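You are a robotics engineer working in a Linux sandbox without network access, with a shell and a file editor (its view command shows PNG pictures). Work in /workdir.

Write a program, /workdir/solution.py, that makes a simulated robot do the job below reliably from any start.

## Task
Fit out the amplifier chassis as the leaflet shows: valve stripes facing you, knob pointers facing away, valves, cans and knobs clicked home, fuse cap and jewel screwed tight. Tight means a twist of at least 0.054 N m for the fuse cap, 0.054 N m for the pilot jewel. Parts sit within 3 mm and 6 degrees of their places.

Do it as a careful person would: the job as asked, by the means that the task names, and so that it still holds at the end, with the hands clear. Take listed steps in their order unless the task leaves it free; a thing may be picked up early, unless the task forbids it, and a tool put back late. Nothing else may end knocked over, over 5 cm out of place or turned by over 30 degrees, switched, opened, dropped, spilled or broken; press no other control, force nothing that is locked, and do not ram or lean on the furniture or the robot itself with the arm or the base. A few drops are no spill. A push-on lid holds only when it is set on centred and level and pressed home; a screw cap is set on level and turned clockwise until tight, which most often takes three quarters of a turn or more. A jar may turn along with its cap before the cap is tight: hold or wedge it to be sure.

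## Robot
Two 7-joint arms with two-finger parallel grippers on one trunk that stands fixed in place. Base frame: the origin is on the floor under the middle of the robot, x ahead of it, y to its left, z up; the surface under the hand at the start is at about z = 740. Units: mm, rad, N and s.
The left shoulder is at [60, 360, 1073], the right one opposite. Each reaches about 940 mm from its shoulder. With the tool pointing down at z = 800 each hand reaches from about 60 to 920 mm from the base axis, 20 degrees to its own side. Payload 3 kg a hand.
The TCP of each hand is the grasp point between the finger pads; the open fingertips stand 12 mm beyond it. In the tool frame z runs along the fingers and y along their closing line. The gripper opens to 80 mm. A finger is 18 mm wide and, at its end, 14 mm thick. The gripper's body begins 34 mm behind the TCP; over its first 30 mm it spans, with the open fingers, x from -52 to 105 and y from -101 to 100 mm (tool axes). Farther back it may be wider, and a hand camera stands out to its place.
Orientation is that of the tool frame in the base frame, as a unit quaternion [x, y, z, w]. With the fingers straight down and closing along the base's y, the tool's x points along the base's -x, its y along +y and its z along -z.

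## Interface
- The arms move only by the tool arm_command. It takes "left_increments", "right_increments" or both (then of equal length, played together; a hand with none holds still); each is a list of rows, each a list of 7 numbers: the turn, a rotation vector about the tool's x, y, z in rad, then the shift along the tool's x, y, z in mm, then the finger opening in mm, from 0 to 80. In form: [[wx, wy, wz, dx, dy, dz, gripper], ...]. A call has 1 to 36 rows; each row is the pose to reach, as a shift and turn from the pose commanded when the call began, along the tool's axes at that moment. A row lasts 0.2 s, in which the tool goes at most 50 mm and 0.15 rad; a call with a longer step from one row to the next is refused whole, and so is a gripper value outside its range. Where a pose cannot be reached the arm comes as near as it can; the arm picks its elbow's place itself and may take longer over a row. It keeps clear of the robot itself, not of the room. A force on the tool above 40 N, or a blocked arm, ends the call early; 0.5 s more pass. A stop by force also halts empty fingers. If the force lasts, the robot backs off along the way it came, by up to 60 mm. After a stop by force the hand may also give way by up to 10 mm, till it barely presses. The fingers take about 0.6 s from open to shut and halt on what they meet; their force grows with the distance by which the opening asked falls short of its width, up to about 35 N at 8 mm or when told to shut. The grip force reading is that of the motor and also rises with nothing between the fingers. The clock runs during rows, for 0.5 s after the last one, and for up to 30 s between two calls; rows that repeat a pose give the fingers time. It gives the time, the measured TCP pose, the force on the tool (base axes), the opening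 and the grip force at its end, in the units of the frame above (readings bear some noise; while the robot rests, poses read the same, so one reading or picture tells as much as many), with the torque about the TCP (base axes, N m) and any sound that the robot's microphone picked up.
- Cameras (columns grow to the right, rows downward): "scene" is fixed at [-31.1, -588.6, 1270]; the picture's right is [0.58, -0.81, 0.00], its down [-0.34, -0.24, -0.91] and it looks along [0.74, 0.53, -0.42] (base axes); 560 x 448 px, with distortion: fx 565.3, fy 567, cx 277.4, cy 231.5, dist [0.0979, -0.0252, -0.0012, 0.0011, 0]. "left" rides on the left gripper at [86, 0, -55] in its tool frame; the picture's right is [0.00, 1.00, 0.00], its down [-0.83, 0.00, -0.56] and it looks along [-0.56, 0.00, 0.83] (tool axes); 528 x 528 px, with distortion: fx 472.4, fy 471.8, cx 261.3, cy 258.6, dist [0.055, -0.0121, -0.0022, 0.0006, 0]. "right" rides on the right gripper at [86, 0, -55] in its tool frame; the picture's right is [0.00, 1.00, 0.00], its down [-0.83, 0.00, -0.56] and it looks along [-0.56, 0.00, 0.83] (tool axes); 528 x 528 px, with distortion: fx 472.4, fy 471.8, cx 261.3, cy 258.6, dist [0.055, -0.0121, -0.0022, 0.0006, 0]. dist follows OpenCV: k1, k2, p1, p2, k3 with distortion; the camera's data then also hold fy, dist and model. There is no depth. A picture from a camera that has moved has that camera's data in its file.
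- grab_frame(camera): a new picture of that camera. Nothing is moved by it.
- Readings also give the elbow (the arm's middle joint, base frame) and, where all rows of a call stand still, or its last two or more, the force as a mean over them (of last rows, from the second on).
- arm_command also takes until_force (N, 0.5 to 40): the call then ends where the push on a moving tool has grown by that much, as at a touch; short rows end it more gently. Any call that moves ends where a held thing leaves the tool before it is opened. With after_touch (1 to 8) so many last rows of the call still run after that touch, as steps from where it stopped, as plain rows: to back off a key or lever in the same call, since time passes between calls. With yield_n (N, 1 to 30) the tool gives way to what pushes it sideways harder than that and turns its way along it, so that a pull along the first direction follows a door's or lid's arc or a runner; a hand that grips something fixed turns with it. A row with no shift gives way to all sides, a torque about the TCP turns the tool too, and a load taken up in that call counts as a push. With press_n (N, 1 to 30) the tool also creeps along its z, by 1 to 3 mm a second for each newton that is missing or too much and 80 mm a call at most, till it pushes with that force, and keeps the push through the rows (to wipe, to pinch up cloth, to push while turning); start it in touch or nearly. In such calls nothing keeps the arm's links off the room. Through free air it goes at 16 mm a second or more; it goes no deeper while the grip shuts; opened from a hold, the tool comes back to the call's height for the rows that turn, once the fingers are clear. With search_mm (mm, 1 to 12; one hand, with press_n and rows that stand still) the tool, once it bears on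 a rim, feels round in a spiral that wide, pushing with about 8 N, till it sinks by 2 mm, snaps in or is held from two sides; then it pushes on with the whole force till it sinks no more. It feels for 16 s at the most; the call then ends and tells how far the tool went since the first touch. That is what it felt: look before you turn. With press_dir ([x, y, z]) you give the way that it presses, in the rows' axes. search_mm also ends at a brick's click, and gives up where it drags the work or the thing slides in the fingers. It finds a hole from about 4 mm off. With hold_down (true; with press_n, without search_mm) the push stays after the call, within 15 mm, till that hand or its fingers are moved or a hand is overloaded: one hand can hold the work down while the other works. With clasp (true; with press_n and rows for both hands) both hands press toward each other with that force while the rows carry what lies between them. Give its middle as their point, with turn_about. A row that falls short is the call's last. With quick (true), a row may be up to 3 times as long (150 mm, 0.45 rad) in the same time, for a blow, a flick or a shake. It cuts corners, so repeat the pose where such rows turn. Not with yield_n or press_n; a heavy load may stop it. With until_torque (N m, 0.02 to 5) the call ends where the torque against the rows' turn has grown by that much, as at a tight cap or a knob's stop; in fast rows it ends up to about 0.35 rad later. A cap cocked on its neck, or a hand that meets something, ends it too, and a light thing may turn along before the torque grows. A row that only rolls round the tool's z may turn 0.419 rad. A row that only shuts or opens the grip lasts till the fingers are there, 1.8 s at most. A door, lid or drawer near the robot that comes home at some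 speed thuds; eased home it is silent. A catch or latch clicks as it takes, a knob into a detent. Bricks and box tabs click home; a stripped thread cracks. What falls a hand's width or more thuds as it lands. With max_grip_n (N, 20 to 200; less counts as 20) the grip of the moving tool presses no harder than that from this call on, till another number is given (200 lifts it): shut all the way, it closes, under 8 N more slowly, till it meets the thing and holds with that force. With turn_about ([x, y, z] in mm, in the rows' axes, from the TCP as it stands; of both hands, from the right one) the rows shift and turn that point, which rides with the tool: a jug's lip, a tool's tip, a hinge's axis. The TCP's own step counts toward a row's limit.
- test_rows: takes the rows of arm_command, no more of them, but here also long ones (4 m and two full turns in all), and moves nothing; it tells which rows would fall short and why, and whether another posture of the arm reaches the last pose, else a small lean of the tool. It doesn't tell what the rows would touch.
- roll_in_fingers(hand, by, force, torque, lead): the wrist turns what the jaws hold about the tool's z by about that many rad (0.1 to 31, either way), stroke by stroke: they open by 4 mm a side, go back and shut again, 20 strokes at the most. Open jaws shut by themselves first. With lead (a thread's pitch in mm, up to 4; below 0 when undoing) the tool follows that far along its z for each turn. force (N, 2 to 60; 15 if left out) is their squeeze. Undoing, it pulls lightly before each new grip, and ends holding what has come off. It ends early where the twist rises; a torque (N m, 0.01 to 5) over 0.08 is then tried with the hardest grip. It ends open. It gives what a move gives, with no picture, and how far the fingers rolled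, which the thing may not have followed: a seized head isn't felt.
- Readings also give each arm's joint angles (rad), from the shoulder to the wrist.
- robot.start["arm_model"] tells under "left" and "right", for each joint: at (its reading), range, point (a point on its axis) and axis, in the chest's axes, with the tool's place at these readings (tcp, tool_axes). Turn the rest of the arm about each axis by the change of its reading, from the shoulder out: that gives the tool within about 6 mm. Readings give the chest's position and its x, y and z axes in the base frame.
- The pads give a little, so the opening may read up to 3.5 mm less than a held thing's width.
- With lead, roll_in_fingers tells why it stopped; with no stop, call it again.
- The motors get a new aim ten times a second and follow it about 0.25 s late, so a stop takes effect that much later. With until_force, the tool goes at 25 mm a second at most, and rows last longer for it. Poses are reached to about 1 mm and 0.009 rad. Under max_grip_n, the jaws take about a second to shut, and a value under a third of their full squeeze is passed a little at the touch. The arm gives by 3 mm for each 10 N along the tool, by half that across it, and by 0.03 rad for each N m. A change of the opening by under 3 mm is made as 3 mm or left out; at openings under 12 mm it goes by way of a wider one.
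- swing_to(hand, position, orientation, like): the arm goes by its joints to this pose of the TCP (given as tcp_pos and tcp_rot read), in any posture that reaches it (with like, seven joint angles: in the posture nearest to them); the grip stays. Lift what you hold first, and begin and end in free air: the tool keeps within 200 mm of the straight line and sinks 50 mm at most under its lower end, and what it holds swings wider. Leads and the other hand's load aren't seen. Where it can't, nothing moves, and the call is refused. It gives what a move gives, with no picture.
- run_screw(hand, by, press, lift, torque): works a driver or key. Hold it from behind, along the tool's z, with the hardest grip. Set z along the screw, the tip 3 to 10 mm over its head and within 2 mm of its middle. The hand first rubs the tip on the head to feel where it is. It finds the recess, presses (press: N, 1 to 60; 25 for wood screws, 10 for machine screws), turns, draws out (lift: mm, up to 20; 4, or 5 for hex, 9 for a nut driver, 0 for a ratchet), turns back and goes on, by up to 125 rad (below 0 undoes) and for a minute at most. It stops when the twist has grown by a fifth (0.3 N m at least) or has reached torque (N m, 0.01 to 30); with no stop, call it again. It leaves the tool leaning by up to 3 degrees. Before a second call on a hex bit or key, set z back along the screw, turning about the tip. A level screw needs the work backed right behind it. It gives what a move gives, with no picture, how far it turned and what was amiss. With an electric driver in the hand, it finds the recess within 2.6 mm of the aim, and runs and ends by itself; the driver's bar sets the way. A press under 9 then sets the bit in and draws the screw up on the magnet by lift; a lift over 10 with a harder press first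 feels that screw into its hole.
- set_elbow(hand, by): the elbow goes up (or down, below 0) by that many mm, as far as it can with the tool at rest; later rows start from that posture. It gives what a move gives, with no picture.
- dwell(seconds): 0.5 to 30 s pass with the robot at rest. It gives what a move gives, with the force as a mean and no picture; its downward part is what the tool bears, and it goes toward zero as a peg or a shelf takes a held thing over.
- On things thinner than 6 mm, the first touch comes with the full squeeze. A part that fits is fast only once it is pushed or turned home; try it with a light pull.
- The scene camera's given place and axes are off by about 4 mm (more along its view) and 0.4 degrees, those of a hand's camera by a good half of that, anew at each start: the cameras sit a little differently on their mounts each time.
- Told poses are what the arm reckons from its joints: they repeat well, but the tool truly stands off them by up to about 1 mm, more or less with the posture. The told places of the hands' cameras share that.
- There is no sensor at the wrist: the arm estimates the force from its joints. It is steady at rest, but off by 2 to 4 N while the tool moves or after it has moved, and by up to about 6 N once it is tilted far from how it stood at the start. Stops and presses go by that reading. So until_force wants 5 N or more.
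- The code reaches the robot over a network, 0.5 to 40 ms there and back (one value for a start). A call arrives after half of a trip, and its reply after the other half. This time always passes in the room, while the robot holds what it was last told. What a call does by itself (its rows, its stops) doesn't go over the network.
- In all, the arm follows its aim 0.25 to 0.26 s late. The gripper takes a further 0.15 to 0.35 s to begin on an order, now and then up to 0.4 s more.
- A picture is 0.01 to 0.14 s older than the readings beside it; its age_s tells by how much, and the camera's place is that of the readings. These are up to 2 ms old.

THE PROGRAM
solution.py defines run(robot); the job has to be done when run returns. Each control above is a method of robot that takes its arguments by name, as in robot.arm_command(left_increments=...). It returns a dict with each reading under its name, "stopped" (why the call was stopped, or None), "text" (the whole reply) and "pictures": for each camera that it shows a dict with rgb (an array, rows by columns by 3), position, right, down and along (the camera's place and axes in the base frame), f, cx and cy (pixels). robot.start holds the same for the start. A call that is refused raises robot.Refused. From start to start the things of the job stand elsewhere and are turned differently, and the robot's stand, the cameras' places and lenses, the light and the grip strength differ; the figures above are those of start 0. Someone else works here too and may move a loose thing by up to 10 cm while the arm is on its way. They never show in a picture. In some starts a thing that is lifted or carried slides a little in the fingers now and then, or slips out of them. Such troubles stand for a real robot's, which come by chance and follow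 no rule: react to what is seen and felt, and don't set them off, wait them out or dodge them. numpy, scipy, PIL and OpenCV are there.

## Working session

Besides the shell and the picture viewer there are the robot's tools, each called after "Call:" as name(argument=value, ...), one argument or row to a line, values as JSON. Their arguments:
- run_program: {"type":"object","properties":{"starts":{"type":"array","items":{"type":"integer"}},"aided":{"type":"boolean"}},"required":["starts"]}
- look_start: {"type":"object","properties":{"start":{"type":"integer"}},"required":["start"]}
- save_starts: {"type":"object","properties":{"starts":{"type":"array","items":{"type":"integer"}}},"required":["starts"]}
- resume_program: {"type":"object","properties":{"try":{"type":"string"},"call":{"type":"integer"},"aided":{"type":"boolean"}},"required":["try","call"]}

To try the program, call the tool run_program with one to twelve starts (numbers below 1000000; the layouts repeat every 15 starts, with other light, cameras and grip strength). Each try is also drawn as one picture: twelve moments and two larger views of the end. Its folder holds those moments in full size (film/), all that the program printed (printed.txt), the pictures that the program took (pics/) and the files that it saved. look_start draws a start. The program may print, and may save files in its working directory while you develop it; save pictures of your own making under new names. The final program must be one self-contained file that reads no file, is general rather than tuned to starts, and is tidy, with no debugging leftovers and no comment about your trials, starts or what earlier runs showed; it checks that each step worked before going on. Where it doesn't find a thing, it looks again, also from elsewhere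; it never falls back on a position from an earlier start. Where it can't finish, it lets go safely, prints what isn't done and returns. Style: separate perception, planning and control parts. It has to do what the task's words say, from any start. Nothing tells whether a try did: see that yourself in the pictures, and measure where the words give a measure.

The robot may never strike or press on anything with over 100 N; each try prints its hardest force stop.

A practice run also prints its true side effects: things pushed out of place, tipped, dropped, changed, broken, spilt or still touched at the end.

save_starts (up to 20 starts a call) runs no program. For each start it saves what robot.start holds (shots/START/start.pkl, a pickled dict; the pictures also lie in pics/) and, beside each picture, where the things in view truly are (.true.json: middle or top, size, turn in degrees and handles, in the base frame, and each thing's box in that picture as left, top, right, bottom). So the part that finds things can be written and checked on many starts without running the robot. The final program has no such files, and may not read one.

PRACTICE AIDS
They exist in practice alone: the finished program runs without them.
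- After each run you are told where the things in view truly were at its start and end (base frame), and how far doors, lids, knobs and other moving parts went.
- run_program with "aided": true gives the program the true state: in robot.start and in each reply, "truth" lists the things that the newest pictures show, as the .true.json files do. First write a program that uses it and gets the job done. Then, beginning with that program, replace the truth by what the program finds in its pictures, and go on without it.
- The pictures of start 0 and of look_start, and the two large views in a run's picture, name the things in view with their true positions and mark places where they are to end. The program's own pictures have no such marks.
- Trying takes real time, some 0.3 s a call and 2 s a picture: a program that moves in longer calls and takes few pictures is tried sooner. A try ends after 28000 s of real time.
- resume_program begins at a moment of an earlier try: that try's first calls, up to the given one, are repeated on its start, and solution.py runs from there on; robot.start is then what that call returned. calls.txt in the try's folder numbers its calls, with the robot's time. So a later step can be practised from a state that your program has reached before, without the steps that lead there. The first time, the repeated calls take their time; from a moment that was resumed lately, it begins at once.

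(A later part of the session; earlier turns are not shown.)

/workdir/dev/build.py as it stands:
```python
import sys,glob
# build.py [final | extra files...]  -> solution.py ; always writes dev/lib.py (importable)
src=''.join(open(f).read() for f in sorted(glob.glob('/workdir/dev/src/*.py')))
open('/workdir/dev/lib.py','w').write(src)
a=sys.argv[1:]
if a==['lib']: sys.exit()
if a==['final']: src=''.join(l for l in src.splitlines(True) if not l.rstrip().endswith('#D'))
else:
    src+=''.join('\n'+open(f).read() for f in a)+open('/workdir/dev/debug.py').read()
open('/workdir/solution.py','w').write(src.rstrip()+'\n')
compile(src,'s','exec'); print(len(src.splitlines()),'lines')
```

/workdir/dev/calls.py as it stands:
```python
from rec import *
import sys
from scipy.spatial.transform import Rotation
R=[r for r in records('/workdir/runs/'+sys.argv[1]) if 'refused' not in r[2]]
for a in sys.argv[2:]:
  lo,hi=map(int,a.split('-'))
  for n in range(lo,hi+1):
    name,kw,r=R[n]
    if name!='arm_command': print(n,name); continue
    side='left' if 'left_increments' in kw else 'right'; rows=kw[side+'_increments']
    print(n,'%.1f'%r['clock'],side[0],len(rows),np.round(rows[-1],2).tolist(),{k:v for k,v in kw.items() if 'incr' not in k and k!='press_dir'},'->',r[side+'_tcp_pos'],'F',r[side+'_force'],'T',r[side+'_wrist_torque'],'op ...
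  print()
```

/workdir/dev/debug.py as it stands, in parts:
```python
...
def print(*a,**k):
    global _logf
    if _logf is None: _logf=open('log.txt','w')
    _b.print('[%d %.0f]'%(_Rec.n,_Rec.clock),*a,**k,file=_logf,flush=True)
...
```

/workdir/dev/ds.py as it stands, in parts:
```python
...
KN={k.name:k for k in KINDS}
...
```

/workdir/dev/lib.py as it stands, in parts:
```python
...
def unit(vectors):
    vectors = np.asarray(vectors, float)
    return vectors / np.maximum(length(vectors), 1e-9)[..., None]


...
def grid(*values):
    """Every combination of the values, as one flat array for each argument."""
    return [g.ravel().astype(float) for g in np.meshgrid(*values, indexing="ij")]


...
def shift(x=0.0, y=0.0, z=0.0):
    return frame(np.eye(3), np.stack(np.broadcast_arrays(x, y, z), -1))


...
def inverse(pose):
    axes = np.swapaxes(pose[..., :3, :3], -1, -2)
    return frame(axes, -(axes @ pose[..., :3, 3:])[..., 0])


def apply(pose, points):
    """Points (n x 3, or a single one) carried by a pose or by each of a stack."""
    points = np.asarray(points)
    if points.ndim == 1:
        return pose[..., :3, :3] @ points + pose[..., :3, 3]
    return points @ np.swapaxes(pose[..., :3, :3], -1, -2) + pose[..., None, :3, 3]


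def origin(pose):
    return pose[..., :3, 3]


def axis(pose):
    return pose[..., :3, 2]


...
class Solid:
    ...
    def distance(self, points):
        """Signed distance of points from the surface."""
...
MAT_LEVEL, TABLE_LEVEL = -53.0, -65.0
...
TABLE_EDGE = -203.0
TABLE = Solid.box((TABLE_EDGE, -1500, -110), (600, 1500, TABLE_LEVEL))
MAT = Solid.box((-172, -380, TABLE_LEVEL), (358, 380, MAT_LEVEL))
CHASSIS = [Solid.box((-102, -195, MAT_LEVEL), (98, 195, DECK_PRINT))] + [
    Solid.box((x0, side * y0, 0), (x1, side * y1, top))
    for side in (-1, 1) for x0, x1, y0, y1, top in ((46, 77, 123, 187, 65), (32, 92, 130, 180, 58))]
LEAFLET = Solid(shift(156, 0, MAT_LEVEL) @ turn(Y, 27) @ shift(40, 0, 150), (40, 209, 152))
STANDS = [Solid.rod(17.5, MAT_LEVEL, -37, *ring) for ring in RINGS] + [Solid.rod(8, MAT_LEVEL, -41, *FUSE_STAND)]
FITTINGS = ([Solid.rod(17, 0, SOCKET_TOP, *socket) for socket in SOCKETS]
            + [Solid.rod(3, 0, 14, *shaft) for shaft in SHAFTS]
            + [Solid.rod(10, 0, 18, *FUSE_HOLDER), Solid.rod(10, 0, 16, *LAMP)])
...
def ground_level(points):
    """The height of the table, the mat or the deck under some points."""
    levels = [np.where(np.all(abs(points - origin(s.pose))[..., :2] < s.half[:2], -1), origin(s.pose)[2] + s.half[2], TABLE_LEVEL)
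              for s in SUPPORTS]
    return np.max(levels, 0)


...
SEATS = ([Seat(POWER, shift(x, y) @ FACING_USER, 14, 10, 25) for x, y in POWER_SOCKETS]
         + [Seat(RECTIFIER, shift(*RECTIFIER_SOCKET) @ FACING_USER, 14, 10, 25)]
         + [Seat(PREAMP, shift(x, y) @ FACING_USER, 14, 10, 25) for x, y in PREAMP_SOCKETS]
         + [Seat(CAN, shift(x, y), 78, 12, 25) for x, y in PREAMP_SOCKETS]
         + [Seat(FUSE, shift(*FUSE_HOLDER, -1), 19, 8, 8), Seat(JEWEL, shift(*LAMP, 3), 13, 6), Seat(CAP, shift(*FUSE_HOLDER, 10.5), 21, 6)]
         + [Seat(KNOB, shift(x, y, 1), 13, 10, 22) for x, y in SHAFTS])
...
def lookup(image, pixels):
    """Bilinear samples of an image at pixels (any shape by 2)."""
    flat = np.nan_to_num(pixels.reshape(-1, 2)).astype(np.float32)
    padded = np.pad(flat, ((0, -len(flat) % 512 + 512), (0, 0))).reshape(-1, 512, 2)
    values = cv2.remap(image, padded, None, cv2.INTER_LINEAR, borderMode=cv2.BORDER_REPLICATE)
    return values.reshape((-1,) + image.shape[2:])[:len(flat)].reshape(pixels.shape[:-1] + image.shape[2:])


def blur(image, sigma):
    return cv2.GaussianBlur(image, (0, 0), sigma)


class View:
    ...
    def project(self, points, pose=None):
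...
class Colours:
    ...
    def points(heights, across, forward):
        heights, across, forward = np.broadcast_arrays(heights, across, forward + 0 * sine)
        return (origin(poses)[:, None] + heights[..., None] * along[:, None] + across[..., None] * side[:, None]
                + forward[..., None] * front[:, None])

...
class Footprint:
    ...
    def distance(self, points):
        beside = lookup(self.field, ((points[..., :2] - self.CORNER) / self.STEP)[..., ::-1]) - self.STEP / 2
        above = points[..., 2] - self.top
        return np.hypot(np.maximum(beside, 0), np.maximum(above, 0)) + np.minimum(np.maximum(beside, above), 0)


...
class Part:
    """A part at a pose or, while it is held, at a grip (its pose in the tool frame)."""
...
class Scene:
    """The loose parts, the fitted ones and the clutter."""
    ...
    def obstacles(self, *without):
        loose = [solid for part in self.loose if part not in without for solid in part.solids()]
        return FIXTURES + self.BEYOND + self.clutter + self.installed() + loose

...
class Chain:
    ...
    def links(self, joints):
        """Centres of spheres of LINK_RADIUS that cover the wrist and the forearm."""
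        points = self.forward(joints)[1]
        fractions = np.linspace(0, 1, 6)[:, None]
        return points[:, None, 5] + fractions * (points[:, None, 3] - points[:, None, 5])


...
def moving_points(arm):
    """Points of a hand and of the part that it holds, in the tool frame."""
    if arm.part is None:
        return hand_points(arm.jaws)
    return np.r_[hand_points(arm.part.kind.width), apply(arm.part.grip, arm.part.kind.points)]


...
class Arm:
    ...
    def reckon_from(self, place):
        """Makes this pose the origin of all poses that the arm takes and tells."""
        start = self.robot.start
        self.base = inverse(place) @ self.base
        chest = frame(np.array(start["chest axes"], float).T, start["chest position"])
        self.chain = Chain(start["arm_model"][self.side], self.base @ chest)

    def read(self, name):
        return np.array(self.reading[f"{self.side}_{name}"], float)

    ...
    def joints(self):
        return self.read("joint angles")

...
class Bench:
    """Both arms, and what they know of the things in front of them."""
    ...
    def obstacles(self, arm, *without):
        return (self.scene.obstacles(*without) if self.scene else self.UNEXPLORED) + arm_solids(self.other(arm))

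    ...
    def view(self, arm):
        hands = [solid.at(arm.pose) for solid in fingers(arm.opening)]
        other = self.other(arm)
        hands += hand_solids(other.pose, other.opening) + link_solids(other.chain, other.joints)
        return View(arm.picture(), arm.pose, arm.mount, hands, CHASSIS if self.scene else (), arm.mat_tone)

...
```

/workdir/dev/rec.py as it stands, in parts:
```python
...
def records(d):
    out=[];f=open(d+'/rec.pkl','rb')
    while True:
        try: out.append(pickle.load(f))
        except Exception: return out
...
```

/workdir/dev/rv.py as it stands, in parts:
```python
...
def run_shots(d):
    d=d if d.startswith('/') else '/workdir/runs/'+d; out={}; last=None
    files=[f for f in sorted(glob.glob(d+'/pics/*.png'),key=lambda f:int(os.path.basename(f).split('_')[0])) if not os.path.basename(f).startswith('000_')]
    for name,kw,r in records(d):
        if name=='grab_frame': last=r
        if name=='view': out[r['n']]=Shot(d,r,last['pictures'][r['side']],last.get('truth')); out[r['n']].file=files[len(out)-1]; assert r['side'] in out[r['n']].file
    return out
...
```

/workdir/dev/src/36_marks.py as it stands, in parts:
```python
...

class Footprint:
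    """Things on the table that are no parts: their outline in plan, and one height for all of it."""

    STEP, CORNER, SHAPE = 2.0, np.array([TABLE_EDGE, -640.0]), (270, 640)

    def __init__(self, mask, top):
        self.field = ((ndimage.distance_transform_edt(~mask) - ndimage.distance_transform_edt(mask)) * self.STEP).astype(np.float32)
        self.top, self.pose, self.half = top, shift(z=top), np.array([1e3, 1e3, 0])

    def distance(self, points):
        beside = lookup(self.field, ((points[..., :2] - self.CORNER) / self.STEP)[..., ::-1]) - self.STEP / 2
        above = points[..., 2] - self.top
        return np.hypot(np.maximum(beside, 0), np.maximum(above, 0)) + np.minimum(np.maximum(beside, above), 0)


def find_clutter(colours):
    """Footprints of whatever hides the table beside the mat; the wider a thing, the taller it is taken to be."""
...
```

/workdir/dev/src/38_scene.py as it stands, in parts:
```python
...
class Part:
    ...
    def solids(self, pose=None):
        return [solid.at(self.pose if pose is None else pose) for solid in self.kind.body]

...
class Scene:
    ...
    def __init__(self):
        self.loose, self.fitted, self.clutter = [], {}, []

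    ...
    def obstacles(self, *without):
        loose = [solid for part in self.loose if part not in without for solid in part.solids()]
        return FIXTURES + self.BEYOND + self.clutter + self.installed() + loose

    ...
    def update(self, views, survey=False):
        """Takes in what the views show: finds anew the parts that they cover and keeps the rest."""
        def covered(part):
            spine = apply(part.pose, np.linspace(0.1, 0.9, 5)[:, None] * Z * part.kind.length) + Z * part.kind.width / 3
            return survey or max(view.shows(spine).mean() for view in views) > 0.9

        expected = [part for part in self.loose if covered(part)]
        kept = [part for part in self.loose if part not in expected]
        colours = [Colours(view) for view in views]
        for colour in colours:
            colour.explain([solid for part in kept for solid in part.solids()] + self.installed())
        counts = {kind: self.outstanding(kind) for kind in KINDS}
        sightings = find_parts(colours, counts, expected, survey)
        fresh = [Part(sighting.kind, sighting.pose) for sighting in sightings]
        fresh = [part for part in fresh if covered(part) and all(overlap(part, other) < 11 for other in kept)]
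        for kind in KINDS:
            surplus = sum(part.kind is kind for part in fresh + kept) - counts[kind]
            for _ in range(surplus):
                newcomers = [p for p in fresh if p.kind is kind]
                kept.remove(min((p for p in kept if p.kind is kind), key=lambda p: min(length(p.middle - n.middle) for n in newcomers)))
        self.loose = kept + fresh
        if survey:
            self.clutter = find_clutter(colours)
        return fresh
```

```bash
cd /workdir/runs && for s in 0 5 9; do awk '/=====/{seat=$4" "$5" "$7 $8} /camera fix/{ $1="";$2="";$3="";$4=""; if(seat!=last){printf "\n%s:", seat; last=seat; c=0}; if(c++<3) printf "%s",$0}' 011_start$s/log.txt; done | cut -c1-150; cd ../dev; cat t_press.py | head -30
```

```text
power valve (62,84):    None
power valve (62,28):    [-0.1 -0.4 -0.1]    [-0.2 -0.3 -0.1]    [-0.2 -0.3 0.2]
power valve (62,-28):    [-0.1 -0.1 -0.2]    [-0.1 0. -0.3]    [-0.1 -0.3 -0.1]
power valve (62,-84):    None    None    None
rectifier valve (-10,-56):    [-0.4 -0.1 -0.1]    [-0.3 0.2 -0.1]    [-0.4 0.1 0.1]
preamp valve (-10,140):    None    None    None
preamp valve (-10,60):    None    None    None
screening can (-10,140):    None
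screening can (-10,60):    [0.4 0.2 0.2]
mains fuse (-10,-150):    None
pilot jewel (-72,-150):    None
power valve (62,28):    [-0.1 0.2 0. ]    [-0. -0. 0.2]    [-0.1 0.3 0.1]
power valve (62,-28):    [0.3 0.1 0.5]
power valve (62,-84):    None    None    None
rectifier valve (-10,-56):    None
preamp valve (-10,140):    None    None    [-0.6 -0.1 -0. ]
preamp valve (-10,60):    None
screening can (-10,140):    [-0.9 0.2 -0.5]
screening can (-10,60):    None
pilot jewel (-72,-150):    None    None    None
power valve (62,84):    None
power valve (62,28):    [0.1 0. 0.3]    [ 0. -0.3 0.1]    [ 0.3 -0.3 0.2]
power valve (62,-28):    [ 0.3 -0.1 -0.2]    [0. 0.2 0.2]    [ 0.1 -0.1 0. ]
rectifier valve (-10,-56):    [ 0.1 0. -0.4]    None
screening can (-10,140):    [-0.2 0.1 -0.3]    [-0. -0.2 -0.1]    [-0.1 0.2 0. ]
mains fuse (-10,-150):    None
pointer knob (-72,97):    [ 0.2 -0.1 0.1]
pointer knob (-72,39):    [ 0.3 -0.4 0.1]
pointer knob (-72,-19):    None
from rec import *
import sys,re,glob
for d in sorted(glob.glob('/workdir/runs/'+sys.argv[1]+'*')):
    R=[r for r in records(d) if 'refused' not in r[2]]; L=open(d+'/log.txt').read().split('\n'); g=m=seat=''; c={}
    for l in L:
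        if '=====' in l: seat=l.split('=====')[1].split()[0][:5]+l.split(' at ')[1].replace(' ','')
        if ' grip ' in l: g=l.split('deg ')[1]
        if 'true yaw' in l: m=l.split('true yaw')[1].split()[0]
        if 'pressed to' in l and seat[:2] in 'po re pr'.split() and seat[:3]!='poi':
            c[seat]=c.get(seat,0)+1
            if c[seat]>4 and 'snap' not in l: continue
            n=int(l.split()[0][1:]); name,kw,r=R[n-1]; side='left' if 'left_increments' in kw else 'right'; p=R[n-2][2]
            q=lambda r:np.degrees(np.arctan2(*tcp(r,side)[:2,1]))
            print(d[-2:],n,seat,side[0],g,'ty',m,kw.get('press_n'),'to',l.split('pressed to')[1].split()[0],'*' if 'snap' in l else '','F',r[side+'_force'],'T',r[side+'_wrist_torque'],'op',r[side+'_opening'],'dyaw %.1f'%(q(p)-q(r)),'dxy',np.subtract(r[side+'_tcp_pos'],p[side+'_tcp_pos'])[:2])
```

```bash
cd /workdir/dev && grep -n "snap'\] \[" ../runs/011_start*/log.txt | cut -c1-120 | head -20; python3 calls.py 011_start5 1027-1033 | cut -c1-230
```

```text
../runs/011_start0/log.txt:33:[92 194] pressed to -0.7 now -0.7 ['heard: snap'] [ 0.4 -1.5 14.5]
../runs/011_start0/log.txt:255:[450 804] pressed to -1.3 now -1.3 ['heard: snap'] [ 3.7 -2.3 12.8]
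../runs/011_start0/log.txt:459:[799 1275] pressed to -1.0 now -1.0 ['heard: snap'] [-0.7 -3.7 16.6]
../runs/011_start0/log.txt:842:[1469 2024] pressed to -0.1 now -0.1 ['heard: snap'] [-1.5  3.2 10.5]
../runs/011_start0/log.txt:879:[1540 2150] pressed to 3.9 now 3.9 ['heard: snap'] [-4.1  0.  12.2]
../runs/011_start0/log.txt:907:[1595 2280] pressed to 0.0 now 0.0 ['heard: snap'] [-0.3  4.  11.1]
../runs/011_start5/log.txt:416:[659 1004] pressed to -0.4 now -0.3 ['heard: snap'] [-2.8  0.6 12.4]
../runs/011_start5/log.txt:572:[880 1345] pressed to 0.3 now 0.3 ['heard: snap'] [-0.5  3.9  9.9]
../runs/011_start5/log.txt:641:[1030 1695] pressed to -0.6 now -0.6 ['heard: snap'] [1.5 2.8 6.5]
../runs/011_start5/log.txt:703:[1161 2018] pressed to -0.4 now -0.3 ['heard: snap'] [-2.2 -1.6 11.8]
../runs/011_start5/log.txt:731:[1211 2148] pressed to 2.4 now 2.5 ['heard: snap'] [-4.1  3.5  9.4]
../runs/011_start5/log.txt:761:[1266 2245] pressed to 2.1 now 2.1 ['heard: snap'] [-2.7  1.2  8.5]
../runs/011_start9/log.txt:28:[91 187] pressed to -1.3 now -1.3 ['heard: snap'] [ 2.2 -1.5  8.3]
../runs/011_start9/log.txt:289:[511 872] pressed to -0.5 now -0.5 ['heard: snap'] [-0.  -2.7 14. ]
../runs/011_start9/log.txt:453:[789 1326] pressed to -0.1 now -0.1 ['heard: snap'] [ 1.8  0.4 12.3]
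../runs/011_start9/log.txt:737:[948 1644] pressed to 2.0 now 2.0 ['heard: snap'] [1.6 3.9 7.7]
../runs/011_start9/log.txt:1624:[1145 2233] pressed to -1.9 now -1.9 ['heard: snap'] [ 8.4  3.9 -0.7]
../runs/011_start9/log.txt:1640:[1170 2275] pressed to -1.1 now -1.1 ['heard: snap'] [-1.   8.9 10.7]
../runs/011_start9/log.txt:1656:[1196 2320] pressed to -1.2 now -1.3 ['heard: snap'] [ 2.  -2.5 10.3]
1027 1691.2 l 4 [-0.0, -0.0, -0.0, 0.64, -0.42, 9.22, 0.0] {'until_force': 7} -> [539.1, 264.6, 877.4] F [0.1, 1.5, -0.7] T [-0.03, 0.09, 0.07] op 28.0 stopped in row 4 (left ha 
1028 1692.3 l 3 [0.0, 0.0, -0.0, 0.68, -0.33, 7.22, 0.0] {'until_force': 7} -> [538.7, 264.4, 877.3] F [0.7, 0.6, -0.5] T [-0.02, 0.1, -0.08] op 28.0 stopped in row 3 (left ha 
1029 1694.4 l 8 [0.0, 0.0, 0.0, 0.0, 0.0, 0.0, 0.0] {'press_n': 25} -> [539.7, 264.4, 871.1] F [-4.9, 4.7, 25.2] T [0.14, 0.05, -0.04] op 28.0  ['heard: snap']
1030 1695.3 l 2 [0.0, 0.0, 0.0, 0.09, 0.01, -7.58, 0.0] {} -> [539.5, 264.4, 871.1] F [1.5, 2.8, 6.5] T [0.06, -0.11, -0.02] op 28.0  
1031 1696.9 l 1 [0.0, 0.0, 0.0, 0.0, 0.0, 0.0, 39.0] {} -> [539.4, 264.4, 871.1] F [0.8, 1.2, -0.3] T [-0.06, 0.02, 0.03] op 39.2  
1032 1698.6 l 6 [0.0, 0.0, 0.0, 0.59, 0.09, -50.0, 39.0] {} -> [538.2, 264.6, 918.2] F [-0.1, 0.8, -0.9] T [-0.07, 0.05, 0.02] op 39.2  
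1033 grab_frame
```

```bash
cd /workdir/dev && python3 calls.py 011_start0 89-94 797-801 | cut -c1-200;  python3 calls.py 011_start9 1166-1172 | cut -c1-200
```

```text
89 189.3 r 4 [0.01, 0.01, 0.01, -0.52, 0.56, 10.34, 0.0] {'until_force': 7} -> [712.7, 108.2, 902.5] F [-0.2, -0.5, 1.1] T [0.39, -0.2, 0.13] op 31.9 stopped in row 4 (right h 
90 190.5 r 3 [0.01, 0.01, 0.0, -0.39, 0.57, 7.44, 0.0] {'until_force': 7} -> [712.6, 108.4, 902.4] F [1.3, -0.9, -0.4] T [0.17, 0.0, 0.14] op 31.9 stopped in row 3 (right h 
91 192.6 r 8 [0.0, 0.0, 0.0, 0.0, 0.0, 0.0, 0.0] {'press_n': 25} -> [713.0, 108.8, 895.9] F [-0.2, -2.4, 24.4] T [-0.03, 0.17, 0.08] op 31.9  ['heard: snap']
92 193.5 r 2 [0.0, 0.0, 0.0, 0.1, 0.07, -7.29, 0.0] {} -> [713.0, 108.8, 895.9] F [0.4, -1.5, 14.5] T [0.06, 0.02, 0.11] op 31.9  
93 195.1 r 1 [0.0, 0.0, 0.0, 0.0, 0.0, 0.0, 40.0] {} -> [713.0, 108.8, 895.7] F [-0.3, -0.8, -1.0] T [0.27, -0.01, 0.03] op 40.3  
94 197.3 r 6 [0.0, 0.0, 0.0, 0.8, 0.4, -49.99, 40.0] {} -> [711.3, 107.0, 934.9] F [0.1, 0.3, -2.4] T [0.1, 0.04, -0.01] op 40.3  

797 1272.3 r 2 [0.0, 0.0, 0.0, 0.38, -0.06, -6.71, 0.0] {} -> [641.3, -29.9, 885.0] F [1.5, -1.8, 11.7] T [-0.19, 0.05, 0.16] op 31.5  
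798 1274.4 r 8 [0.0, 0.0, 0.0, 0.0, 0.0, 0.0, 0.0] {'press_n': 30} -> [641.2, -29.9, 878.7] F [-3.0, -4.8, 29.1] T [0.03, 0.12, 0.2] op 31.5  ['heard: snap']
799 1275.3 r 2 [0.0, 0.0, 0.0, 0.38, -0.06, -8.02, 0.0] {} -> [641.2, -30.0, 878.7] F [-0.7, -3.7, 16.6] T [0.12, -0.04, 0.2] op 31.5  
800 1277.6 r 1 [0.0, 0.0, 0.0, 0.0, 0.0, 0.0, 40.0] {} -> [641.0, -30.1, 878.7] F [0.3, 0.4, -2.3] T [0.17, 0.24, -0.02] op 39.5  
801 1279.3 r 6 [0.0, 0.0, 0.0, 2.29, -0.38, -49.95, 40.0] {} -> [639.4, -30.4, 918.7] F [0.4, -0.5, -1.4] T [0.14, 0.21, -0.04] op 39.5  

1166 2269.2 r 1 [0.0, -0.0, -0.01, -0.48, 0.14, 0.19, 0.0] {} -> [479.4, 210.5, 842.1] F [0.9, 2.6, 1.9] T [-0.27, 0.12, 0.22] op 21.3  
1167 2271.2 r 7 [-0.0, 0.01, 0.0, 1.59, 0.77, 18.69, 0.0] {'until_force': 7} -> [478.4, 211.6, 826.5] F [3.5, 6.4, 0.4] T [-0.18, 0.15, 0.25] op 21.3 stopped in row 7 (right h 
1168 2272.1 r 2 [0.0, 0.0, 0.0, 1.63, -0.3, 3.06, 0.0] {'until_force': 7} -> [478.4, 211.6, 826.3] F [1.9, 9.2, 4.1] T [-0.13, 0.16, 0.22] op 21.3  
1169 2274.2 r 8 [0.0, 0.0, 0.0, 0.0, 0.0, 0.0, 0.0] {'press_n': 22} -> [478.2, 211.3, 823.7] F [-4.2, 4.4, 21.9] T [-0.47, -0.14, 0.13] op 21.3  ['heard: snap']
1170 2275.1 r 2 [0.0, 0.0, 0.0, -0.36, -0.05, -5.72, 0.0] {} -> [478.2, 211.4, 823.7] F [-1.0, 8.9, 10.7] T [-0.42, -0.19, 0.13] op 21.3  
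1171 2277.4 r 1 [0.0, 0.0, 0.0, 0.0, 0.0, 0.0, 30.0] {} -> [478.2, 211.6, 823.8] F [1.5, 1.7, 0.5] T [-0.16, 0.3, -0.01] op 30.4  
1172 2279.1 r 6 [0.0, 0.0, 0.0, -2.68, -0.47, -49.93, 30.0] {} -> [478.5, 208.2, 868.0] F [1.5, 2.7, 2.2] T [-0.22, 0.04, -0.01] op 30.4  
```

```bash
cd /workdir/dev && cat t_why.py t_plan.py rec.py | head -90; for s in 0 5 9; do echo == $s; grep -v "mine\|visits\|grip\|touch\|camera\|pressed\|>> arm_command \['stopped in row.*until\|track\|descent\|take\|PICK\|guest" ../runs/011_start$s/log.txt | grep -v "=====\|SEATED" | sed 's/^\[\([0-9]*\) [0-9]*\]/\1/' | awk '{k=$0; sub(/^[0-9]+ /,"",k); if(k!=last) print; last=k}' | cut -c1-130 | head -48; done
```

```text
from t_plan import *
cases=[(0,187,249),(1,222,320),(2,106,216),(3,100,399),(4,-178,212),(6,-16,213),(6,92,-423),(7,77,225),(7,132,-391),(9,-35,289),(9,82,239),(9,-187,-317),(10,-34,218),(10,-62,300),(11,-129,167),(11,45,288),(11,108,-239)]
def name(s):
    if isinstance(s,Footprint): return 'clut%d'%(s.top-TABLE_LEVEL)
    for n,l in (('table',[TABLE]),('mat',[MAT]),('leaf',[LEAFLET]),('chas',CHASSIS),('ring',STANDS),('fit',FITTINGS),('beyond',Scene.BEYOND)):
        if any(s is x for x in l): return n
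    return 'part'
for st,x,y in cases:
    arms,sc=world(st); p=min(sc.loose,key=lambda p:length(p.middle[:2]-[x,y])); k=p.kind
    ob=[s for s in sc.obstacles(p) if s.distance(p.middle[None])[0]<330]
    up=inverse(p.pose)[:3,:3]@Z; fu=np.degrees(np.arctan2(up[1],up[0]))
    S=np.arange(16,k.length-6,4) if k.family=='valve' else np.arange(4,k.length-3,3 if k.length<40 else 6)
    s,pi,r,b,m=grid(S,(30,45,60,75,90,105,120,135,150) if k.length>40 else np.arange(0,181,15),fu+np.arange(-30,31,10),(0,3,6),(0,1))
    G=grasp_poses(s,pi*(1-2*m),r+180*m)@shift(z=-b); T=p.pose@G; keep=angle_between(axis(T),-Z)<62
    idx=np.flatnonzero(keep); T=T[keep]; op=k.width+4
    rf=clearance(T,finger_points(round(op)),ob,5); o=np.argsort(-rf)[:400]; rb=clearance(T[o],HAND_POINTS,ob,6)-1; tot=np.minimum(rf[o],rb); j=o[tot.argmax()]; i=idx[j]
    lim=min(ob,key=lambda s:s.distance(apply(T[j],hand_points(op))).min())
    print(st,k.name,p.middle.round(),'axis',axis(p.pose).round(2),'best fingers %.1f both %.1f'%(rf.max(),tot.max()),'s%d p%d r%d b%d m%d'%(s[i],pi[i],r[i]-fu,b[i],m[i]),name(lim),'n>0.5:',(tot>0.5).sum(),'now',len(clear_grasps(p,sc.obstacles(p))[0]),flush=True)
from ds import *
import sys,time,types
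def world(st):
    d=pickle.load(open(f'/workdir/tmp/set{st}.pkl','rb')); r=types.SimpleNamespace(start=records(f'/workdir/runs/008_start{st}')[0][2])
    arms=[Arm(r,s) for s in ('left','right')]
    for a in arms: a.reckon_from(d[a.side]['C'])
    sc=Scene(); sc.loose=[Part(KN[n],p) for n,p,*_ in pickle.load(open(f'../tmp/det{st}.pkl','rb'))]; sc.clutter=pickle.load(open(f'../tmp/clut{st}.pkl','rb'))
    return arms,sc
def desc(g):
    a=axis(g); pitch=angle_between(a,-Z); return 's%.0f p%.0f'%(apply(g,Z*3)[2],pitch*np.sign(-g[2,0]+1e-6))
if __name__=='__main__':
  for st in map(int,sys.argv[1:]):
    arms,sc=world(st); C,V,T=dataset(st); out=[]; t0=time.time()
    for p in sc.loose: p.read_mark([v for v in V if v.shows(p.middle[None])[0]]) if p.kind in MARKED else 0
    for seat in SEATS:
        R=Routes(arms,seat,sc.around(seat)); parts=[p for p in sc.loose if p.kind is seat.kind]
        us=''.join(s[0].upper() for s,u in R.usable.items() if u.any())
        if not parts: out.append('none:'+seat.kind.name); sc.fitted[seat]=Part(seat.kind,seat.pose); continue
        picks=[plan_pick(arms,p,sc.obstacles(p),R.effort) for p in parts]
        b=min([p for p in picks if p],key=lambda p:p.cost,default=None)
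        if b is None: p=parts[0]; out.append('**%s %s NO(%d)**'%(seat.kind.name[:7],p.middle[:2].round(),len(clear_grasps(p,sc.obstacles(p))[0])))
        else:
            p=b.part; e=R.effort(b.arm,[a for a in arms if a is not b.arm][0],p,b.grasp)
            out.append('%s[%s] %s%s e%.1f c%.1f'%(seat.kind.name.split()[-1][:1]+seat.kind.name[:2],us,b.arm.side[0],(' '+str(p.middle[:2].astype(int))+desc(b.grasp)+' o%d'%(b.opening-p.kind.width)) if b.cost-1.2*e>3.5 else '',e,b.cost-1.2*e))
        sc.loose.remove(p); sc.fitted[seat]=Part(seat.kind,seat.pose)
    print(st,'%.0fs'%(time.time()-t0),' | '.join(out),flush=True)
import pickle,glob,cv2,numpy as np,os,re
np.set_printoptions(precision=2,suppress=True,linewidth=200)
def records(d):
    out=[];f=open(d+'/rec.pkl','rb')
    while True:
        try: out.append(pickle.load(f))
        except Exception: return out
def shots(d,load=True):
    """every grabbed picture: dict(pic, cam, reading, truth, file)"""
    files=[f for f in sorted(glob.glob(d+'/pics/*.png'),key=lambda f:int(os.path.basename(f).split('_')[0])) if not os.path.basename(f).startswith('000_')]
    out=[];last=None;n=0
    for name,kw,r in records(d):
        if 'refused' in r: continue
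        if name!='start': n+=1
        if name=='grab_frame':
            c=kw['camera']; f=files[len(out)]; assert c in f,(f,c)
            p=dict(r['pictures'][c])
            if load: p['rgb']=cv2.imread(f)[:,:,::-1].copy()
            out.append(dict(pic=p,cam=c,reading=last,truth=r.get('truth'),file=f,n=n))
        elif 'clock' in r: last=r
    return out
def tcp(r,side):
    from scipy.spatial.transform import Rotation
    T=np.eye(4);T[:3,:3]=Rotation.from_quat(r[side+'_tcp_rot']).as_matrix();T[:3,3]=r[side+'_tcp_pos'];return T
def told(p):
    R=np.c_[p['right'],p['down'],p['along']];u,_,v=np.linalg.svd(R);T=np.eye(4);T[:3,:3]=u@v;T[:3,3]=p['position'];return T
def save(f,rgb): cv2.imwrite(f,np.ascontiguousarray(np.clip(rgb,0,255).astype(np.uint8)[:,:,::-1]))
def tile(ims,cols):
    H=max(i.shape[0] for i in ims);W=max(i.shape[1] for i in ims)
    ims=[cv2.copyMakeBorder(np.clip(i,0,255).astype(np.uint8),0,H-i.shape[0],0,W-i.shape[1],0) for i in ims]
    while len(ims)%cols: ims.append(np.zeros_like(ims[0]))
    return np.vstack([np.hstack(ims[i:i+cols]) for i in range(0,len(ims),cols)])
== 0
48 right chassis [649.9  25.2 805.3] mount [ 86.8   2.1 -55.8]
48 left chassis [650.   25.1 804.9] mount [ 85.9   0.7 -51.3]
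48 loose [('preav', -162, 89), ('screc', 136, -284), ('preav', 187, 248), ('screc', 122, -394), ('rectv', 24, 284), ('powev', 152,
89    >> arm_command ['right hand out of reach, approached as far as the arm can: row 4 (row 4: the arm is stretched; short by 3.0
91    >> arm_command ['heard: snap']
136 power valve at (62, 28): the power valve has slid in the fingers
187 power valve at (62, 28): the power valve at (62, 28) did not click
221 power valve at (62, 28): the power valve has slid in the fingers
274 GAVE UP power valve at (62, 28)
315 power valve at (62, -28): the power valve at (62, -28) did not click
392 power valve at (62, -28): the power valve at (62, -28) does not go in
411 power valve at (62, -28): the power valve at (62, -28) did not click
449    >> arm_command ['heard: snap']
504 power valve at (62, -84): the power valve at (62, -84) did not click
691 GAVE UP power valve at (62, -84)
759 rectifier valve at (-10, -56): the rectifier valve at (-10, -56) did not click
798    >> arm_command ['heard: snap']
886 preamp valve at (-10, 140): the preamp valve at (-10, 140) does not go in
1324 preamp valve at (-10, 140): the preamp valve has slid in the fingers
1423 GAVE UP preamp valve at (-10, 140)
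1468    >> arm_command ['heard: snap']
1551 screening can at (-10, 60): the screening can has been moved
1594    >> arm_command ['heard: snap']
1651 stroke 60 twist -0.020 [-0.2  0.3 -0.3] []
1655 stroke 120 twist -0.020 [ 0.1 -0.6 -1.3] []
1659 stroke 180 twist -0.010 [-1.  -1.6 -0.4] []
1663 stroke 240 twist -0.020 [-0.4  0.7 -1.4] []
1667 stroke 300 twist -0.010 [ 0.1 -1.1  0.6] []
1671 stroke 360 twist -0.070 [-0.9 -1.1 -1.5] []
1675 stroke 420 twist -0.030 [-1.  -0.6 -0.9] []
1679 stroke 480 twist 0.020 [ 0.1  0.1 -0.9] []
1683 stroke 540 twist -0.020 [-0.2 -1.3 -0.9] []
1685 REFUSED arm_command row 1 steps farther than a row can; nothing moved
1685 Traceback (most recent call last):
  File "solution.py", line 2367, in run
    try: _run(_Rec(robot))
         ~~~~^^^^^^^^^^^^^
  File "solution.py", line 2305, in run
    if not job.fit(seat):
           ~~~~~~~^^^^^^
  File "solution.py", line 2277, in fit
    self.step(seat, routes)
    ~~~~~~~~~^^^^^^^^^^^^^^
  File "solution.py", line 2265, in step
    self.hands.install(arm, seat)
    ~~~~~~~~~~~~~~~~~~^^^^^^^^^^^
  File "solution.py", line 2201, in install
    self.screw_home(arm, seat, strokes[1])
== 5
48 right chassis [549.7 125.9 805.2] mount [ 89.    0.3 -54.2]
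48 left chassis [549.5 124.5 804.7] mount [ 84.    0.3 -52.2]
48 loose [('screc', -139, -177), ('screc', 199, -275), ('preav', -76, 375), ('powev', 195, 279), ('powev', 76, 363), ('powev', -14
155 GAVE UP power valve at (62, 84)
205 power valve at (62, 28): the power valve has slid in the fingers
342 power valve at (62, 28): the power valve at (62, 28) does not go in
425 power valve at (62, 28): the power valve at (62, 28) did not click
473 power valve at (62, 28): the power valve at (62, 28) does not go in
532 power valve at (62, 28): the power valve has slid in the fingers
598 GAVE UP power valve at (62, 28)
599 there is no room to set the power valve down
615    >> arm_command ['heard: thud']
658    >> arm_command ['heard: snap']
714 power valve at (62, -84): the power valve at (62, -84) did not click
738 power valve at (62, -84): the power valve has slid in the fingers
745 meet: the left arm has no way to go
761 power valve at (62, -84): the left arm has no way to go
832 power valve at (62, -84): the power valve at (62, -84) does not go in
838 power valve at (62, -84): the left arm has no way to go
838 GAVE UP power valve at (62, -84)
838 the left arm has no way to go
840    >> arm_command ['right hand out of reach, approached as far as the arm can: row 28 (row 28: the arm would meet the other ar
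840 travel short right [181.  44.] [0.76, 0.56, 0.53, 1.9, -1.1, 1.2, -1.38]
841    >> arm_command ['right hand out of reach, approached as far as the arm can: row 1 (row 1: the arm would meet the other arm;
841 travel short right [181.  44.] [0.76, 0.56, 0.53, 1.9, -1.1, 1.2, -1.38]
842    >> arm_command ['right hand out of reach, approached as far as the arm can: row 1 (row 1: the arm would meet the other arm;
842 travel short right [181.  44.] [0.76, 0.56, 0.53, 1.9, -1.1, 1.2, -1.38]
855    >> arm_command ['heard: thud']
879    >> arm_command ['heard: snap']
887 preamp valve at (-10, 140): the preamp valve has been moved
900 preamp valve at (-10, 140): the fingers met something on their way to the preamp valve
1029    >> arm_command ['heard: snap']
1044 preamp valve at (-10, 60): the fingers met something on their way to the preamp valve
1160    >> arm_command ['heard: snap']
1171 screening can at (-10, 140): the screening can has been moved
1210    >> arm_command ['heard: snap']
1284 mains fuse at (-10, -150): there is no room to set the mains fuse down
1284 GAVE UP mains fuse at (-10, -150)
1284 there is no room to set the mains fuse down
1335 stroke 60 twist -0.010 [-1.9  1.7  0.4] ['heard: snap']
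1339 stroke 120 twist 0.000 [-1.   2.2 -0.4] ['heard: snap']
1343 stroke 180 twist 0.020 [-2.3  0.8  1.1] ['heard: snap']
1347 stroke 240 twist -0.010 [-1.7  1.8 -0.3] ['heard: snap']
1351 stroke 300 twist 0.020 [-0.9  2.4 -0.2] ['heard: snap']
1355 stroke 360 twist 0.000 [-2.3  1.3  0.1] ['heard: snap']
1359 stroke 420 twist -0.010 [-1.1  1.5 -0.3] ['heard: snap']
1363 stroke 480 twist 0.040 [-0.5  1.9 -1.3] ['heard: snap']
1367 stroke 540 twist 0.020 [-1.7  2.3 -0.5] ['heard: snap']
== 9
48 right chassis [550.6 174.  805.2] mount [ 85.9  -4.1 -53.5]
48 left chassis [549.9 174.6 804.5] mount [ 84.5  -2.1 -52.3]
48 loose [('screc', 172, -292), ('screc', -144, -181), ('preav', 84, 238), ('powev', -159, 204), ('rectv', -33, 288), ('powev', -1
90    >> arm_command ['heard: snap']
136 power valve at (62, 28): the power valve has slid in the fingers
214 power valve at (62, 28): the power valve at (62, 28) does not go in
332 power valve at (62, 28): the power valve has slid in the fingers
415 GAVE UP power valve at (62, 28)
416 there is no room to set the power valve down
422    >> arm_command ['heard: thud']
423 power valve at (62, -28): the power valve has been moved
474 power valve at (62, -28): the power valve has slid in the fingers
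510    >> arm_command ['heard: snap']
606 meet: the left arm has no way to go
747 GAVE UP power valve at (62, -84)
747 there is no room to set the power valve down
761    >> arm_command ['heard: thud']
788    >> arm_command ['heard: snap']
811 preamp valve at (-10, 140): the hands cannot meet at the preamp valve
832 GAVE UP preamp valve at (-10, 140)
853    >> arm_command ['stopped in row 6 (left hand): the held thing left the tool; the commanded pose is now the measured one']
853 preamp valve at (-10, 60): the preamp valve left the left hand
868 meet: the left arm has no way to go
868 preamp valve at (-10, 60): the hands cannot meet at the preamp valve
869 meet: the left arm has no way to go
869 preamp valve at (-10, 60): the hands cannot meet at the preamp valve
870 meet: the left arm has no way to go
870 preamp valve at (-10, 60): the hands cannot meet at the preamp valve
871 meet: the left arm has no way to go
871 preamp valve at (-10, 60): the hands cannot meet at the preamp valve
872 meet: the left arm has no way to go
872 preamp valve at (-10, 60): the hands cannot meet at the preamp valve
873 meet: the left arm has no way to go
873 preamp valve at (-10, 60): the hands cannot meet at the preamp valve
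874 meet: the left arm has no way to go
874 preamp valve at (-10, 60): the hands cannot meet at the preamp valve
875 meet: the left arm has no way to go
875 preamp valve at (-10, 60): the hands cannot meet at the preamp valve
876 meet: the left arm has no way to go
876 preamp valve at (-10, 60): the hands cannot meet at the preamp valve
877 meet: the left arm has no way to go
877 preamp valve at (-10, 60): the hands cannot meet at the preamp valve
878 meet: the left arm has no way to go
878 preamp valve at (-10, 60): the hands cannot meet at the preamp valve
879 meet: the left arm has no way to go
879 preamp valve at (-10, 60): the hands cannot meet at the preamp valve
880 meet: the left arm has no way to go
880 preamp valve at (-10, 60): the hands cannot meet at the preamp valve
```

```bash
cd /workdir/dev && cat > state.py <<'E'
from rv import *
import types
def state(run,n):
    """arms and scene as at the last view at or before call n"""
    R=records('/workdir/runs/'+run); r=types.SimpleNamespace(start=R[0][2]); b=Bench(r); S=run_shots(run); k=0; last=None
    for name,kw,d in R[1:]:
        if 'refused' in d: continue
        k+=1
        if name=='arm_command':
            last=d
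            for a in b.arms:
                if a.side+'_increments' in kw: a.jaws=kw[a.side+'_increments'][-1][6]
        if k==n: break
    s=S[max(m for m in S if m<=n)]
    for a in b.arms:
        own=S[max(m for m in S if m<=max(n,60) and S[m].side==a.side)]
        a.reading=last; a.reckon_from(inverse(own.base)); a.mount=own.mount; a.mat_tone=own.mat_tone
        for side,name,grip,pose in s.held:
            if side==a.side: a.part=Part(KN[name],a.pose@grip,grip,True)
    b.scene=Scene(); b.scene.loose=[Part(KN[k],p) for k,p in s.loose]; b.scene.fitted={SEATS[i]:Part(SEATS[i].kind,SEATS[i].pose) for i in s.fitted}
    return b
def oname(s):
    if isinstance(s,Footprint): return 'clut%d'%(s.top-TABLE_LEVEL)
    for n,l in (('table',[TABLE]),('mat',[MAT]),('leaf',[LEAFLET]),('chas',CHASSIS),('ring',STANDS),('fit',FITTINGS),('beyond',Scene.BEYOND)):
        if any(s is x for x in l): return n
    return 'solid%s'%origin(s.pose).round().tolist()
E
python3 - <<'E'
from state import *
np.set_printoptions(precision=2)
for run,n in (('011_start9',868),('011_start9',606),('011_start5',745),('011_start5',761),('011_start5',838)):
    b=state(run,n); print('==',run,n)
    for a in b.arms:
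        ob=b.obstacles(a); P=apply(a.pose,moving_points(a)); lim=min(ob,key=lambda s:s.distance(P).min())
        L=a.chain.links(a.joints[None])[0]; lim2=min(ob,key=lambda s:s.distance(L).min())
        print(a.side,a.part and a.part.kind.name,origin(a.pose).round(),axis(a.pose),a.joints,'room %.0f'%lim.distance(P).min(),oname(lim),'link %.0f'%lim2.distance(L).min(),oname(lim2))
print(a.chain.low,a.chain.high)
E
```

```text
== 011_start9 868
right None [-172. -653.  245.] [-0.  0. -1.] [ 0.58 -0.95 -0.84  2.68 -0.68  1.29  0.22] room 212 beyond link 435 beyond
left preamp valve [ 88. 216.  40.] [-0.12 -0.27 -0.96] [ 0.07  0.5  -0.18  1.97  0.45  0.88  1.36] room 8 chas link 199 chas
== 011_start9 606
right power valve [-110. -113.   86.] [ 0.    0.72 -0.69] [ 0.99  0.28 -0.22  2.29  1.7   0.59 -2.29] room 24 solid[-87.0, -29.0, 170.0] link 197 solid[-170.0, -6.0, 250.0]
left None [-110.  -16.  156.] [ 0.   -0.81 -0.58] [ 0.92 -0.19 -0.69  2.67  1.26  0.85  0.08] room 24 solid[-109.0, -48.0, 136.0] link 252 solid[-109.0, -48.0, 136.0]
== 011_start5 745
right None [-171. -606.  245.] [ 0.01  0.   -1.  ] [-0.17 -0.64 -0.18  2.72 -0.12  1.05 -0.26] room 213 beyond link 435 beyond
left power valve [-111.  -30.  121.] [ 0.01 -0.94 -0.34] [-1.88 -0.15  2.16  2.61  1.74  1.24  0.07] room 76 fit link 264 fit
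== 011_start5 761
right None [-111.  -98.  101.] [-0.35  0.26 -0.9 ] [ 0.67  0.28  0.02  2.15  0.55  0.91 -1.28] room 18 solid[-111.0, -65.0, 112.0] link 216 solid[-111.0, -49.0, 117.0]
left power valve [-110.   17.  138.] [ 0.   -0.94 -0.34] [-1.86 -0.04  2.01  2.64  1.55  1.22 -3.05] room 19 solid[-133.0, -99.0, 107.0] link 275 solid[-89.0, -74.0, 164.0]
== 011_start5 838
right None [-170. -605.  245.] [ 0.    0.01 -1.  ] [-0.11 -0.64 -0.24  2.72 -0.15  1.06 -0.23] room 213 beyond link 435 beyond
left power valve [-111.  -30.  120.] [ 0.01 -0.93 -0.36] [-1.56 -0.3   1.84  2.61  1.79  1.36  0.98] room 64 fit link 265 fit
[-2.71 -1.58 -2.71  0.52 -2.71 -0.46 -3.55] [2.71 1.58 2.71 2.99 2.71 3.   1.98]
```

```bash
cd /workdir/dev && sed -n 764,812p ../runs/011_start5/log.txt | awk '{k=$0; sub(/^\[[0-9]+ [0-9]+\] /,"",k); if(k!=last) print; last=k}' | cut -c1-170 | head -12; grep -n -A14 "===== mains" ../runs/011_start0/log.txt ../runs/011_start9/log.txt | cut -d/ -f3- | cut -c1-190
```

```text
[1269 2249] ===== mains fuse at (-10, -150)
[1274 2260]    mine mains [  30.8 -245.3  -36. ] ax [-0.0, 0.0, 1.0] mk ?-0 | err [0.1 0.6 1.2] true yaw -90.0 tilt 0 my tilt 0
[1274 2260] PICK ('right', 's30 p0 r-105', np.float64(20.0), 'cost 1.4 effort 0.0')
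[1277 2273] track agree 0.37 colour 0.36 moved [-0.2 -0.2 -0.2]
[1281 2277] descent short 0.8
[1282 2278] take right mains fuse opening 5.3
[1284 2280] grip right agree 0.52 moved [ 1.   0.1 -0.1] 1.4 deg s30 p-2 r-105
[1284 2280]    mine mains [  30.1 -246.2   33.9] ax [0.0, -0.03, 1.0] mk ?-0 | err [-0.6 -0.2  1. ] true yaw -90.0 tilt 1 my tilt 2
[1284 2280] mains fuse at (-10, -150): there is no room to set the mains fuse down
[1284 2280] GAVE UP mains fuse at (-10, -150)
[1284 2280] there is no room to set the mains fuse down
[1284 2280] ===== pilot jewel at (-72, -150)
011_start0/log.txt:910:[1598 2283] ===== mains fuse at (-10, -150)
011_start0/log.txt-911-[1603 2300]    mine mains [  32.6 -244.9  -36. ] ax [0.0, -0.0, 1.0] mk ?0 | err [0.6 0.2 1.3] true yaw -90.0 tilt 0 my tilt 0
011_start0/log.txt-912-[1603 2300] PICK ('right', 's30 p0 r120', np.float64(20.0), 'cost 1.4 effort 0.0')
011_start0/log.txt-913-[1606 2307] track agree 0.37 colour 0.33 moved [-0.4  0.1 -0.2]
011_start0/log.txt-914-[1610 2313] descent short 0.9
011_start0/log.txt-915-[1611 2314] take right mains fuse opening 5.3
011_start0/log.txt-916-[1613 2315] grip right agree 0.56 moved [-0.   0.2  0.3] 3.2 deg s31 p-3 r120
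011_start0/log.txt-917-[1613 2315]    mine mains [  32.5 -245.    32.5] ax [-0.02, 0.04, 1.0] mk ?0 | err [-0.5  0.1 -0.2] true yaw -90.0 tilt 1 my tilt 3
011_start0/log.txt-918-[1615 2317] grip right agree 0.57 moved [-0.2 -0.   0.2] 0.2 deg s31 p-3 r120
011_start0/log.txt-919-[1615 2317]    mine mains [ -10.1 -150.5   46.4] ax [-0.0, -0.0, 1.0] mk ?20 | err [ 0.3 -0.3  0.7] true yaw -70.0 tilt 3 my tilt 0
011_start0/log.txt-920-[1615 2317] camera fix None
011_start0/log.txt-921-[1620 2322] touch at 18.9 nudge 0 0 0 [-0.4 -0.3 -1.4]
011_start0/log.txt-922-[1621 2328]    >> arm_command ['the right tool went since the first touch: [2.8, -2.1, -13.3]', 'stopped in row 4 (right hand): it sank and bears again, or is held fro
011_start0/log.txt-923-[1624 2332] pressed to 3.5 now 3.2 [] [-3.2 -0.3  3.9]
011_start0/log.txt-924-[1626 2335] pressed to -2.9 now -2.7 [] [-6.8 -2.  13.2]
--
011_start9/log.txt:1487:[998 1952] ===== mains fuse at (-10, -150)
011_start9/log.txt-1488-[1003 1967]    mine mains [  30.  -244.5  -36. ] ax [-0.0, 0.0, 1.0] mk ?0 | err [-0.2 -0.4  1.1] true yaw -90.0 tilt 0 my tilt 0
011_start9/log.txt-1489-[1003 1967] PICK ('right', 's30 p0 r-75', np.float64(20.0), 'cost 1.4 effort 0.0')
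011_start9/log.txt-1490-[1006 1977] track agree 0.48 colour 0.36 moved [ 0.4 -1.1 -0.9]
011_start9/log.txt-1491-[1010 1981] descent short 0.4
011_start9/log.txt-1492-[1011 1982] take right mains fuse opening 5.3
011_start9/log.txt-1493-[1013 1984] grip right agree 0.54 moved [-0.   0.   0.3] 3.0 deg s31 p-3 r-75
011_start9/log.txt-1494-[1013 1984]    mine mains [  30.6 -246.    32.7] ax [0.02, -0.06, 1.0] mk ?-0 | err [ 0.3 -1.  -0.2] true yaw -90.0 tilt 0 my tilt 4
011_start9/log.txt-1495-[1015 1988] grip right agree 0.48 moved [-1.5 -0.   1.3] 1.0 deg s32 p-2 r-75
011_start9/log.txt-1496-[1015 1988]    mine mains [  -9.3 -147.9   44.3] ax [0.01, 0.01, 1.0] mk ?-70 | err [ 0.4  0.1 -1.5] true yaw -160.0 tilt 3 my tilt 1
011_start9/log.txt-1497-[1015 1988] camera fix None
011_start9/log.txt-1498-[1019 1993] touch at -0.4 nudge 0 0 0 [2.2 4.3 3.9]
011_start9/log.txt-1499-[1021 1996] pressed to -1.4 now -1.4 [] [1.4 3.4 4.9]
011_start9/log.txt-1500-[1024 1999] SEATED mains fuse at (-10, -150) agree 0.56 off [-1.  -0.5 -0.6] tilt 0.1 yaw 0.0
011_start9/log.txt-1501-[1024 1999]    mine mains [ -11.  -150.5   14.4] ax [-0.0, -0.0, 1.0] mk ?0 | err [-0.3 -1.4 -0.4] true yaw -160.0 tilt 0 my tilt 0
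```

```bash
cd /workdir/dev && cat t_clut.py; python3 - <<'E'
p='src/36_marks.py'; s=open(p).read()
a=s.index('class Footprint:')
s=s[:a]+'''PLAN_STEP, PLAN_CORNER, PLAN_SHAPE = 2.0, np.array([TABLE_EDGE, -640.0]), (270, 640)


class Footprint:
    """An obstacle given by its outline on the plan of the table, and one height for all of it."""

    def __init__(self, mask, top):
        self.field = (depth_inside(~mask) - depth_inside(mask)).astype(np.float32)
        self.top, self.pose, self.half = top, shift(z=top), np.array([1e3, 1e3, 0])

    def distance(self, points):
        beside = lookup(self.field, ((points[..., :2] - PLAN_CORNER) / PLAN_STEP)[..., ::-1]) - PLAN_STEP / 2
        above = points[..., 2] - self.top
        return np.hypot(np.maximum(beside, 0), np.maximum(above, 0)) + np.minimum(np.maximum(beside, above), 0)


def depth_inside(mask):
    return PLAN_STEP * cv2.distanceTransform(mask.astype(np.uint8), cv2.DIST_L2, cv2.DIST_MASK_PRECISE)


class Clutter:
    """Whatever hides the table or the mat and is not a known part; the wider a thing, the taller it is taken to be."""

    HEIGHTS = ((2.5, 9), (5.5, 15), (12, 19), (24, 55))     # half a width, and the height that goes with it

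    def __init__(self):
        cells = np.stack(grid(*map(np.arange, PLAN_SHAPE), [0]), -1).reshape(*PLAN_SHAPE, 3) * PLAN_STEP + [*PLAN_CORNER, 0]
        self.levels = ground_level(cells)
        self.points = cells + (self.levels[..., None] + 7) * Z
        self.taken, self.footprints = np.zeros(PLAN_SHAPE, bool), []

    def update(self, colours, parts):
        """Renews the places that the views show: each is taken unless one of the steepest views sees the ground there."""
        steep, bare = [], []
        for colour in colours:
            pixels = colour.view.project(self.points)
            steep.append(lookup((~colour.known).astype(np.float32), pixels) * unit(colour.view.eye - self.points)[..., 2])
            bare.append(lookup(blur(colour.ground / (colour.ground + 0.03), 1.0), pixels) > 0.5)
        steepest = np.max(steep, 0)
        taken = ~np.any(np.array(bare) & (steep > steepest - 0.15), 0) & (self.points[..., 0] > TABLE_EDGE + 20)
        self.taken = np.where(steepest > 0.7, taken, self.taken)
        for part in parts:
            self.taken[self.taken] = np.min([solid.distance(self.points[self.taken] + 4 * Z) for solid in part.solids()], 0) > 0
        depth = depth_inside(ndimage.binary_fill_holes(ndimage.binary_closing(self.taken)))
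        cores = [((depth > radius) & (self.levels == level), radius, level + height)
                 for level in (TABLE_LEVEL, MAT_LEVEL) for radius, height in self.HEIGHTS]
        self.footprints = [Footprint(depth_inside(~core) <= radius, top) for core, radius, top in cores if core.any()]
'''
open(p,'w').write(s)
p='src/38_scene.py'; s=open(p).read()
s=s.replace("self.loose, self.fitted, self.clutter = [], {}, []","self.loose, self.fitted, self.clutter = [], {}, Clutter()")
s=s.replace("self.BEYOND + self.clutter +","self.BEYOND + self.clutter.footprints +")
s=s.replace("""        if survey:
            self.clutter = find_clutter(colours)
""","""        self.clutter.update(colours, self.loose)
""")
open(p,'w').write(s)
E
python3 build.py lib
```

```text
from ds import *
import sys
ims=[]
for st in range(12):
    C,V,T=dataset(st); V=[v for v in V if not v.close]; cols=colours_of(V)
    D=pickle.load(open(f'../tmp/det{st}.pkl','rb'))
    for n,p,*_ in D:
        for c in cols: c.explain([s.at(p) for s in KN[n].body])
    F=find_clutter(cols); pickle.dump(F,open(f'../tmp/clut{st}.pkl','wb'))
    if st not in (0,1,4,6): continue
    box=(-230,270,-620,620); im=mosaic(V,C,-55,1.4,box); xs=np.arange(box[1],box[0],-1.4); ys=np.arange(box[3],box[2],-1.4); P=np.stack(grid(xs,ys,[-64]),-1).reshape(len(xs),len(ys),3)
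    for f,col in zip(F,[(255,255,255),(255,0,255),(0,255,255),(255,0,0)]): im[abs(f.distance(P))<0.8]=col
    ims.append(im)
save('../tmp/m.png',tile(ims,2))
```

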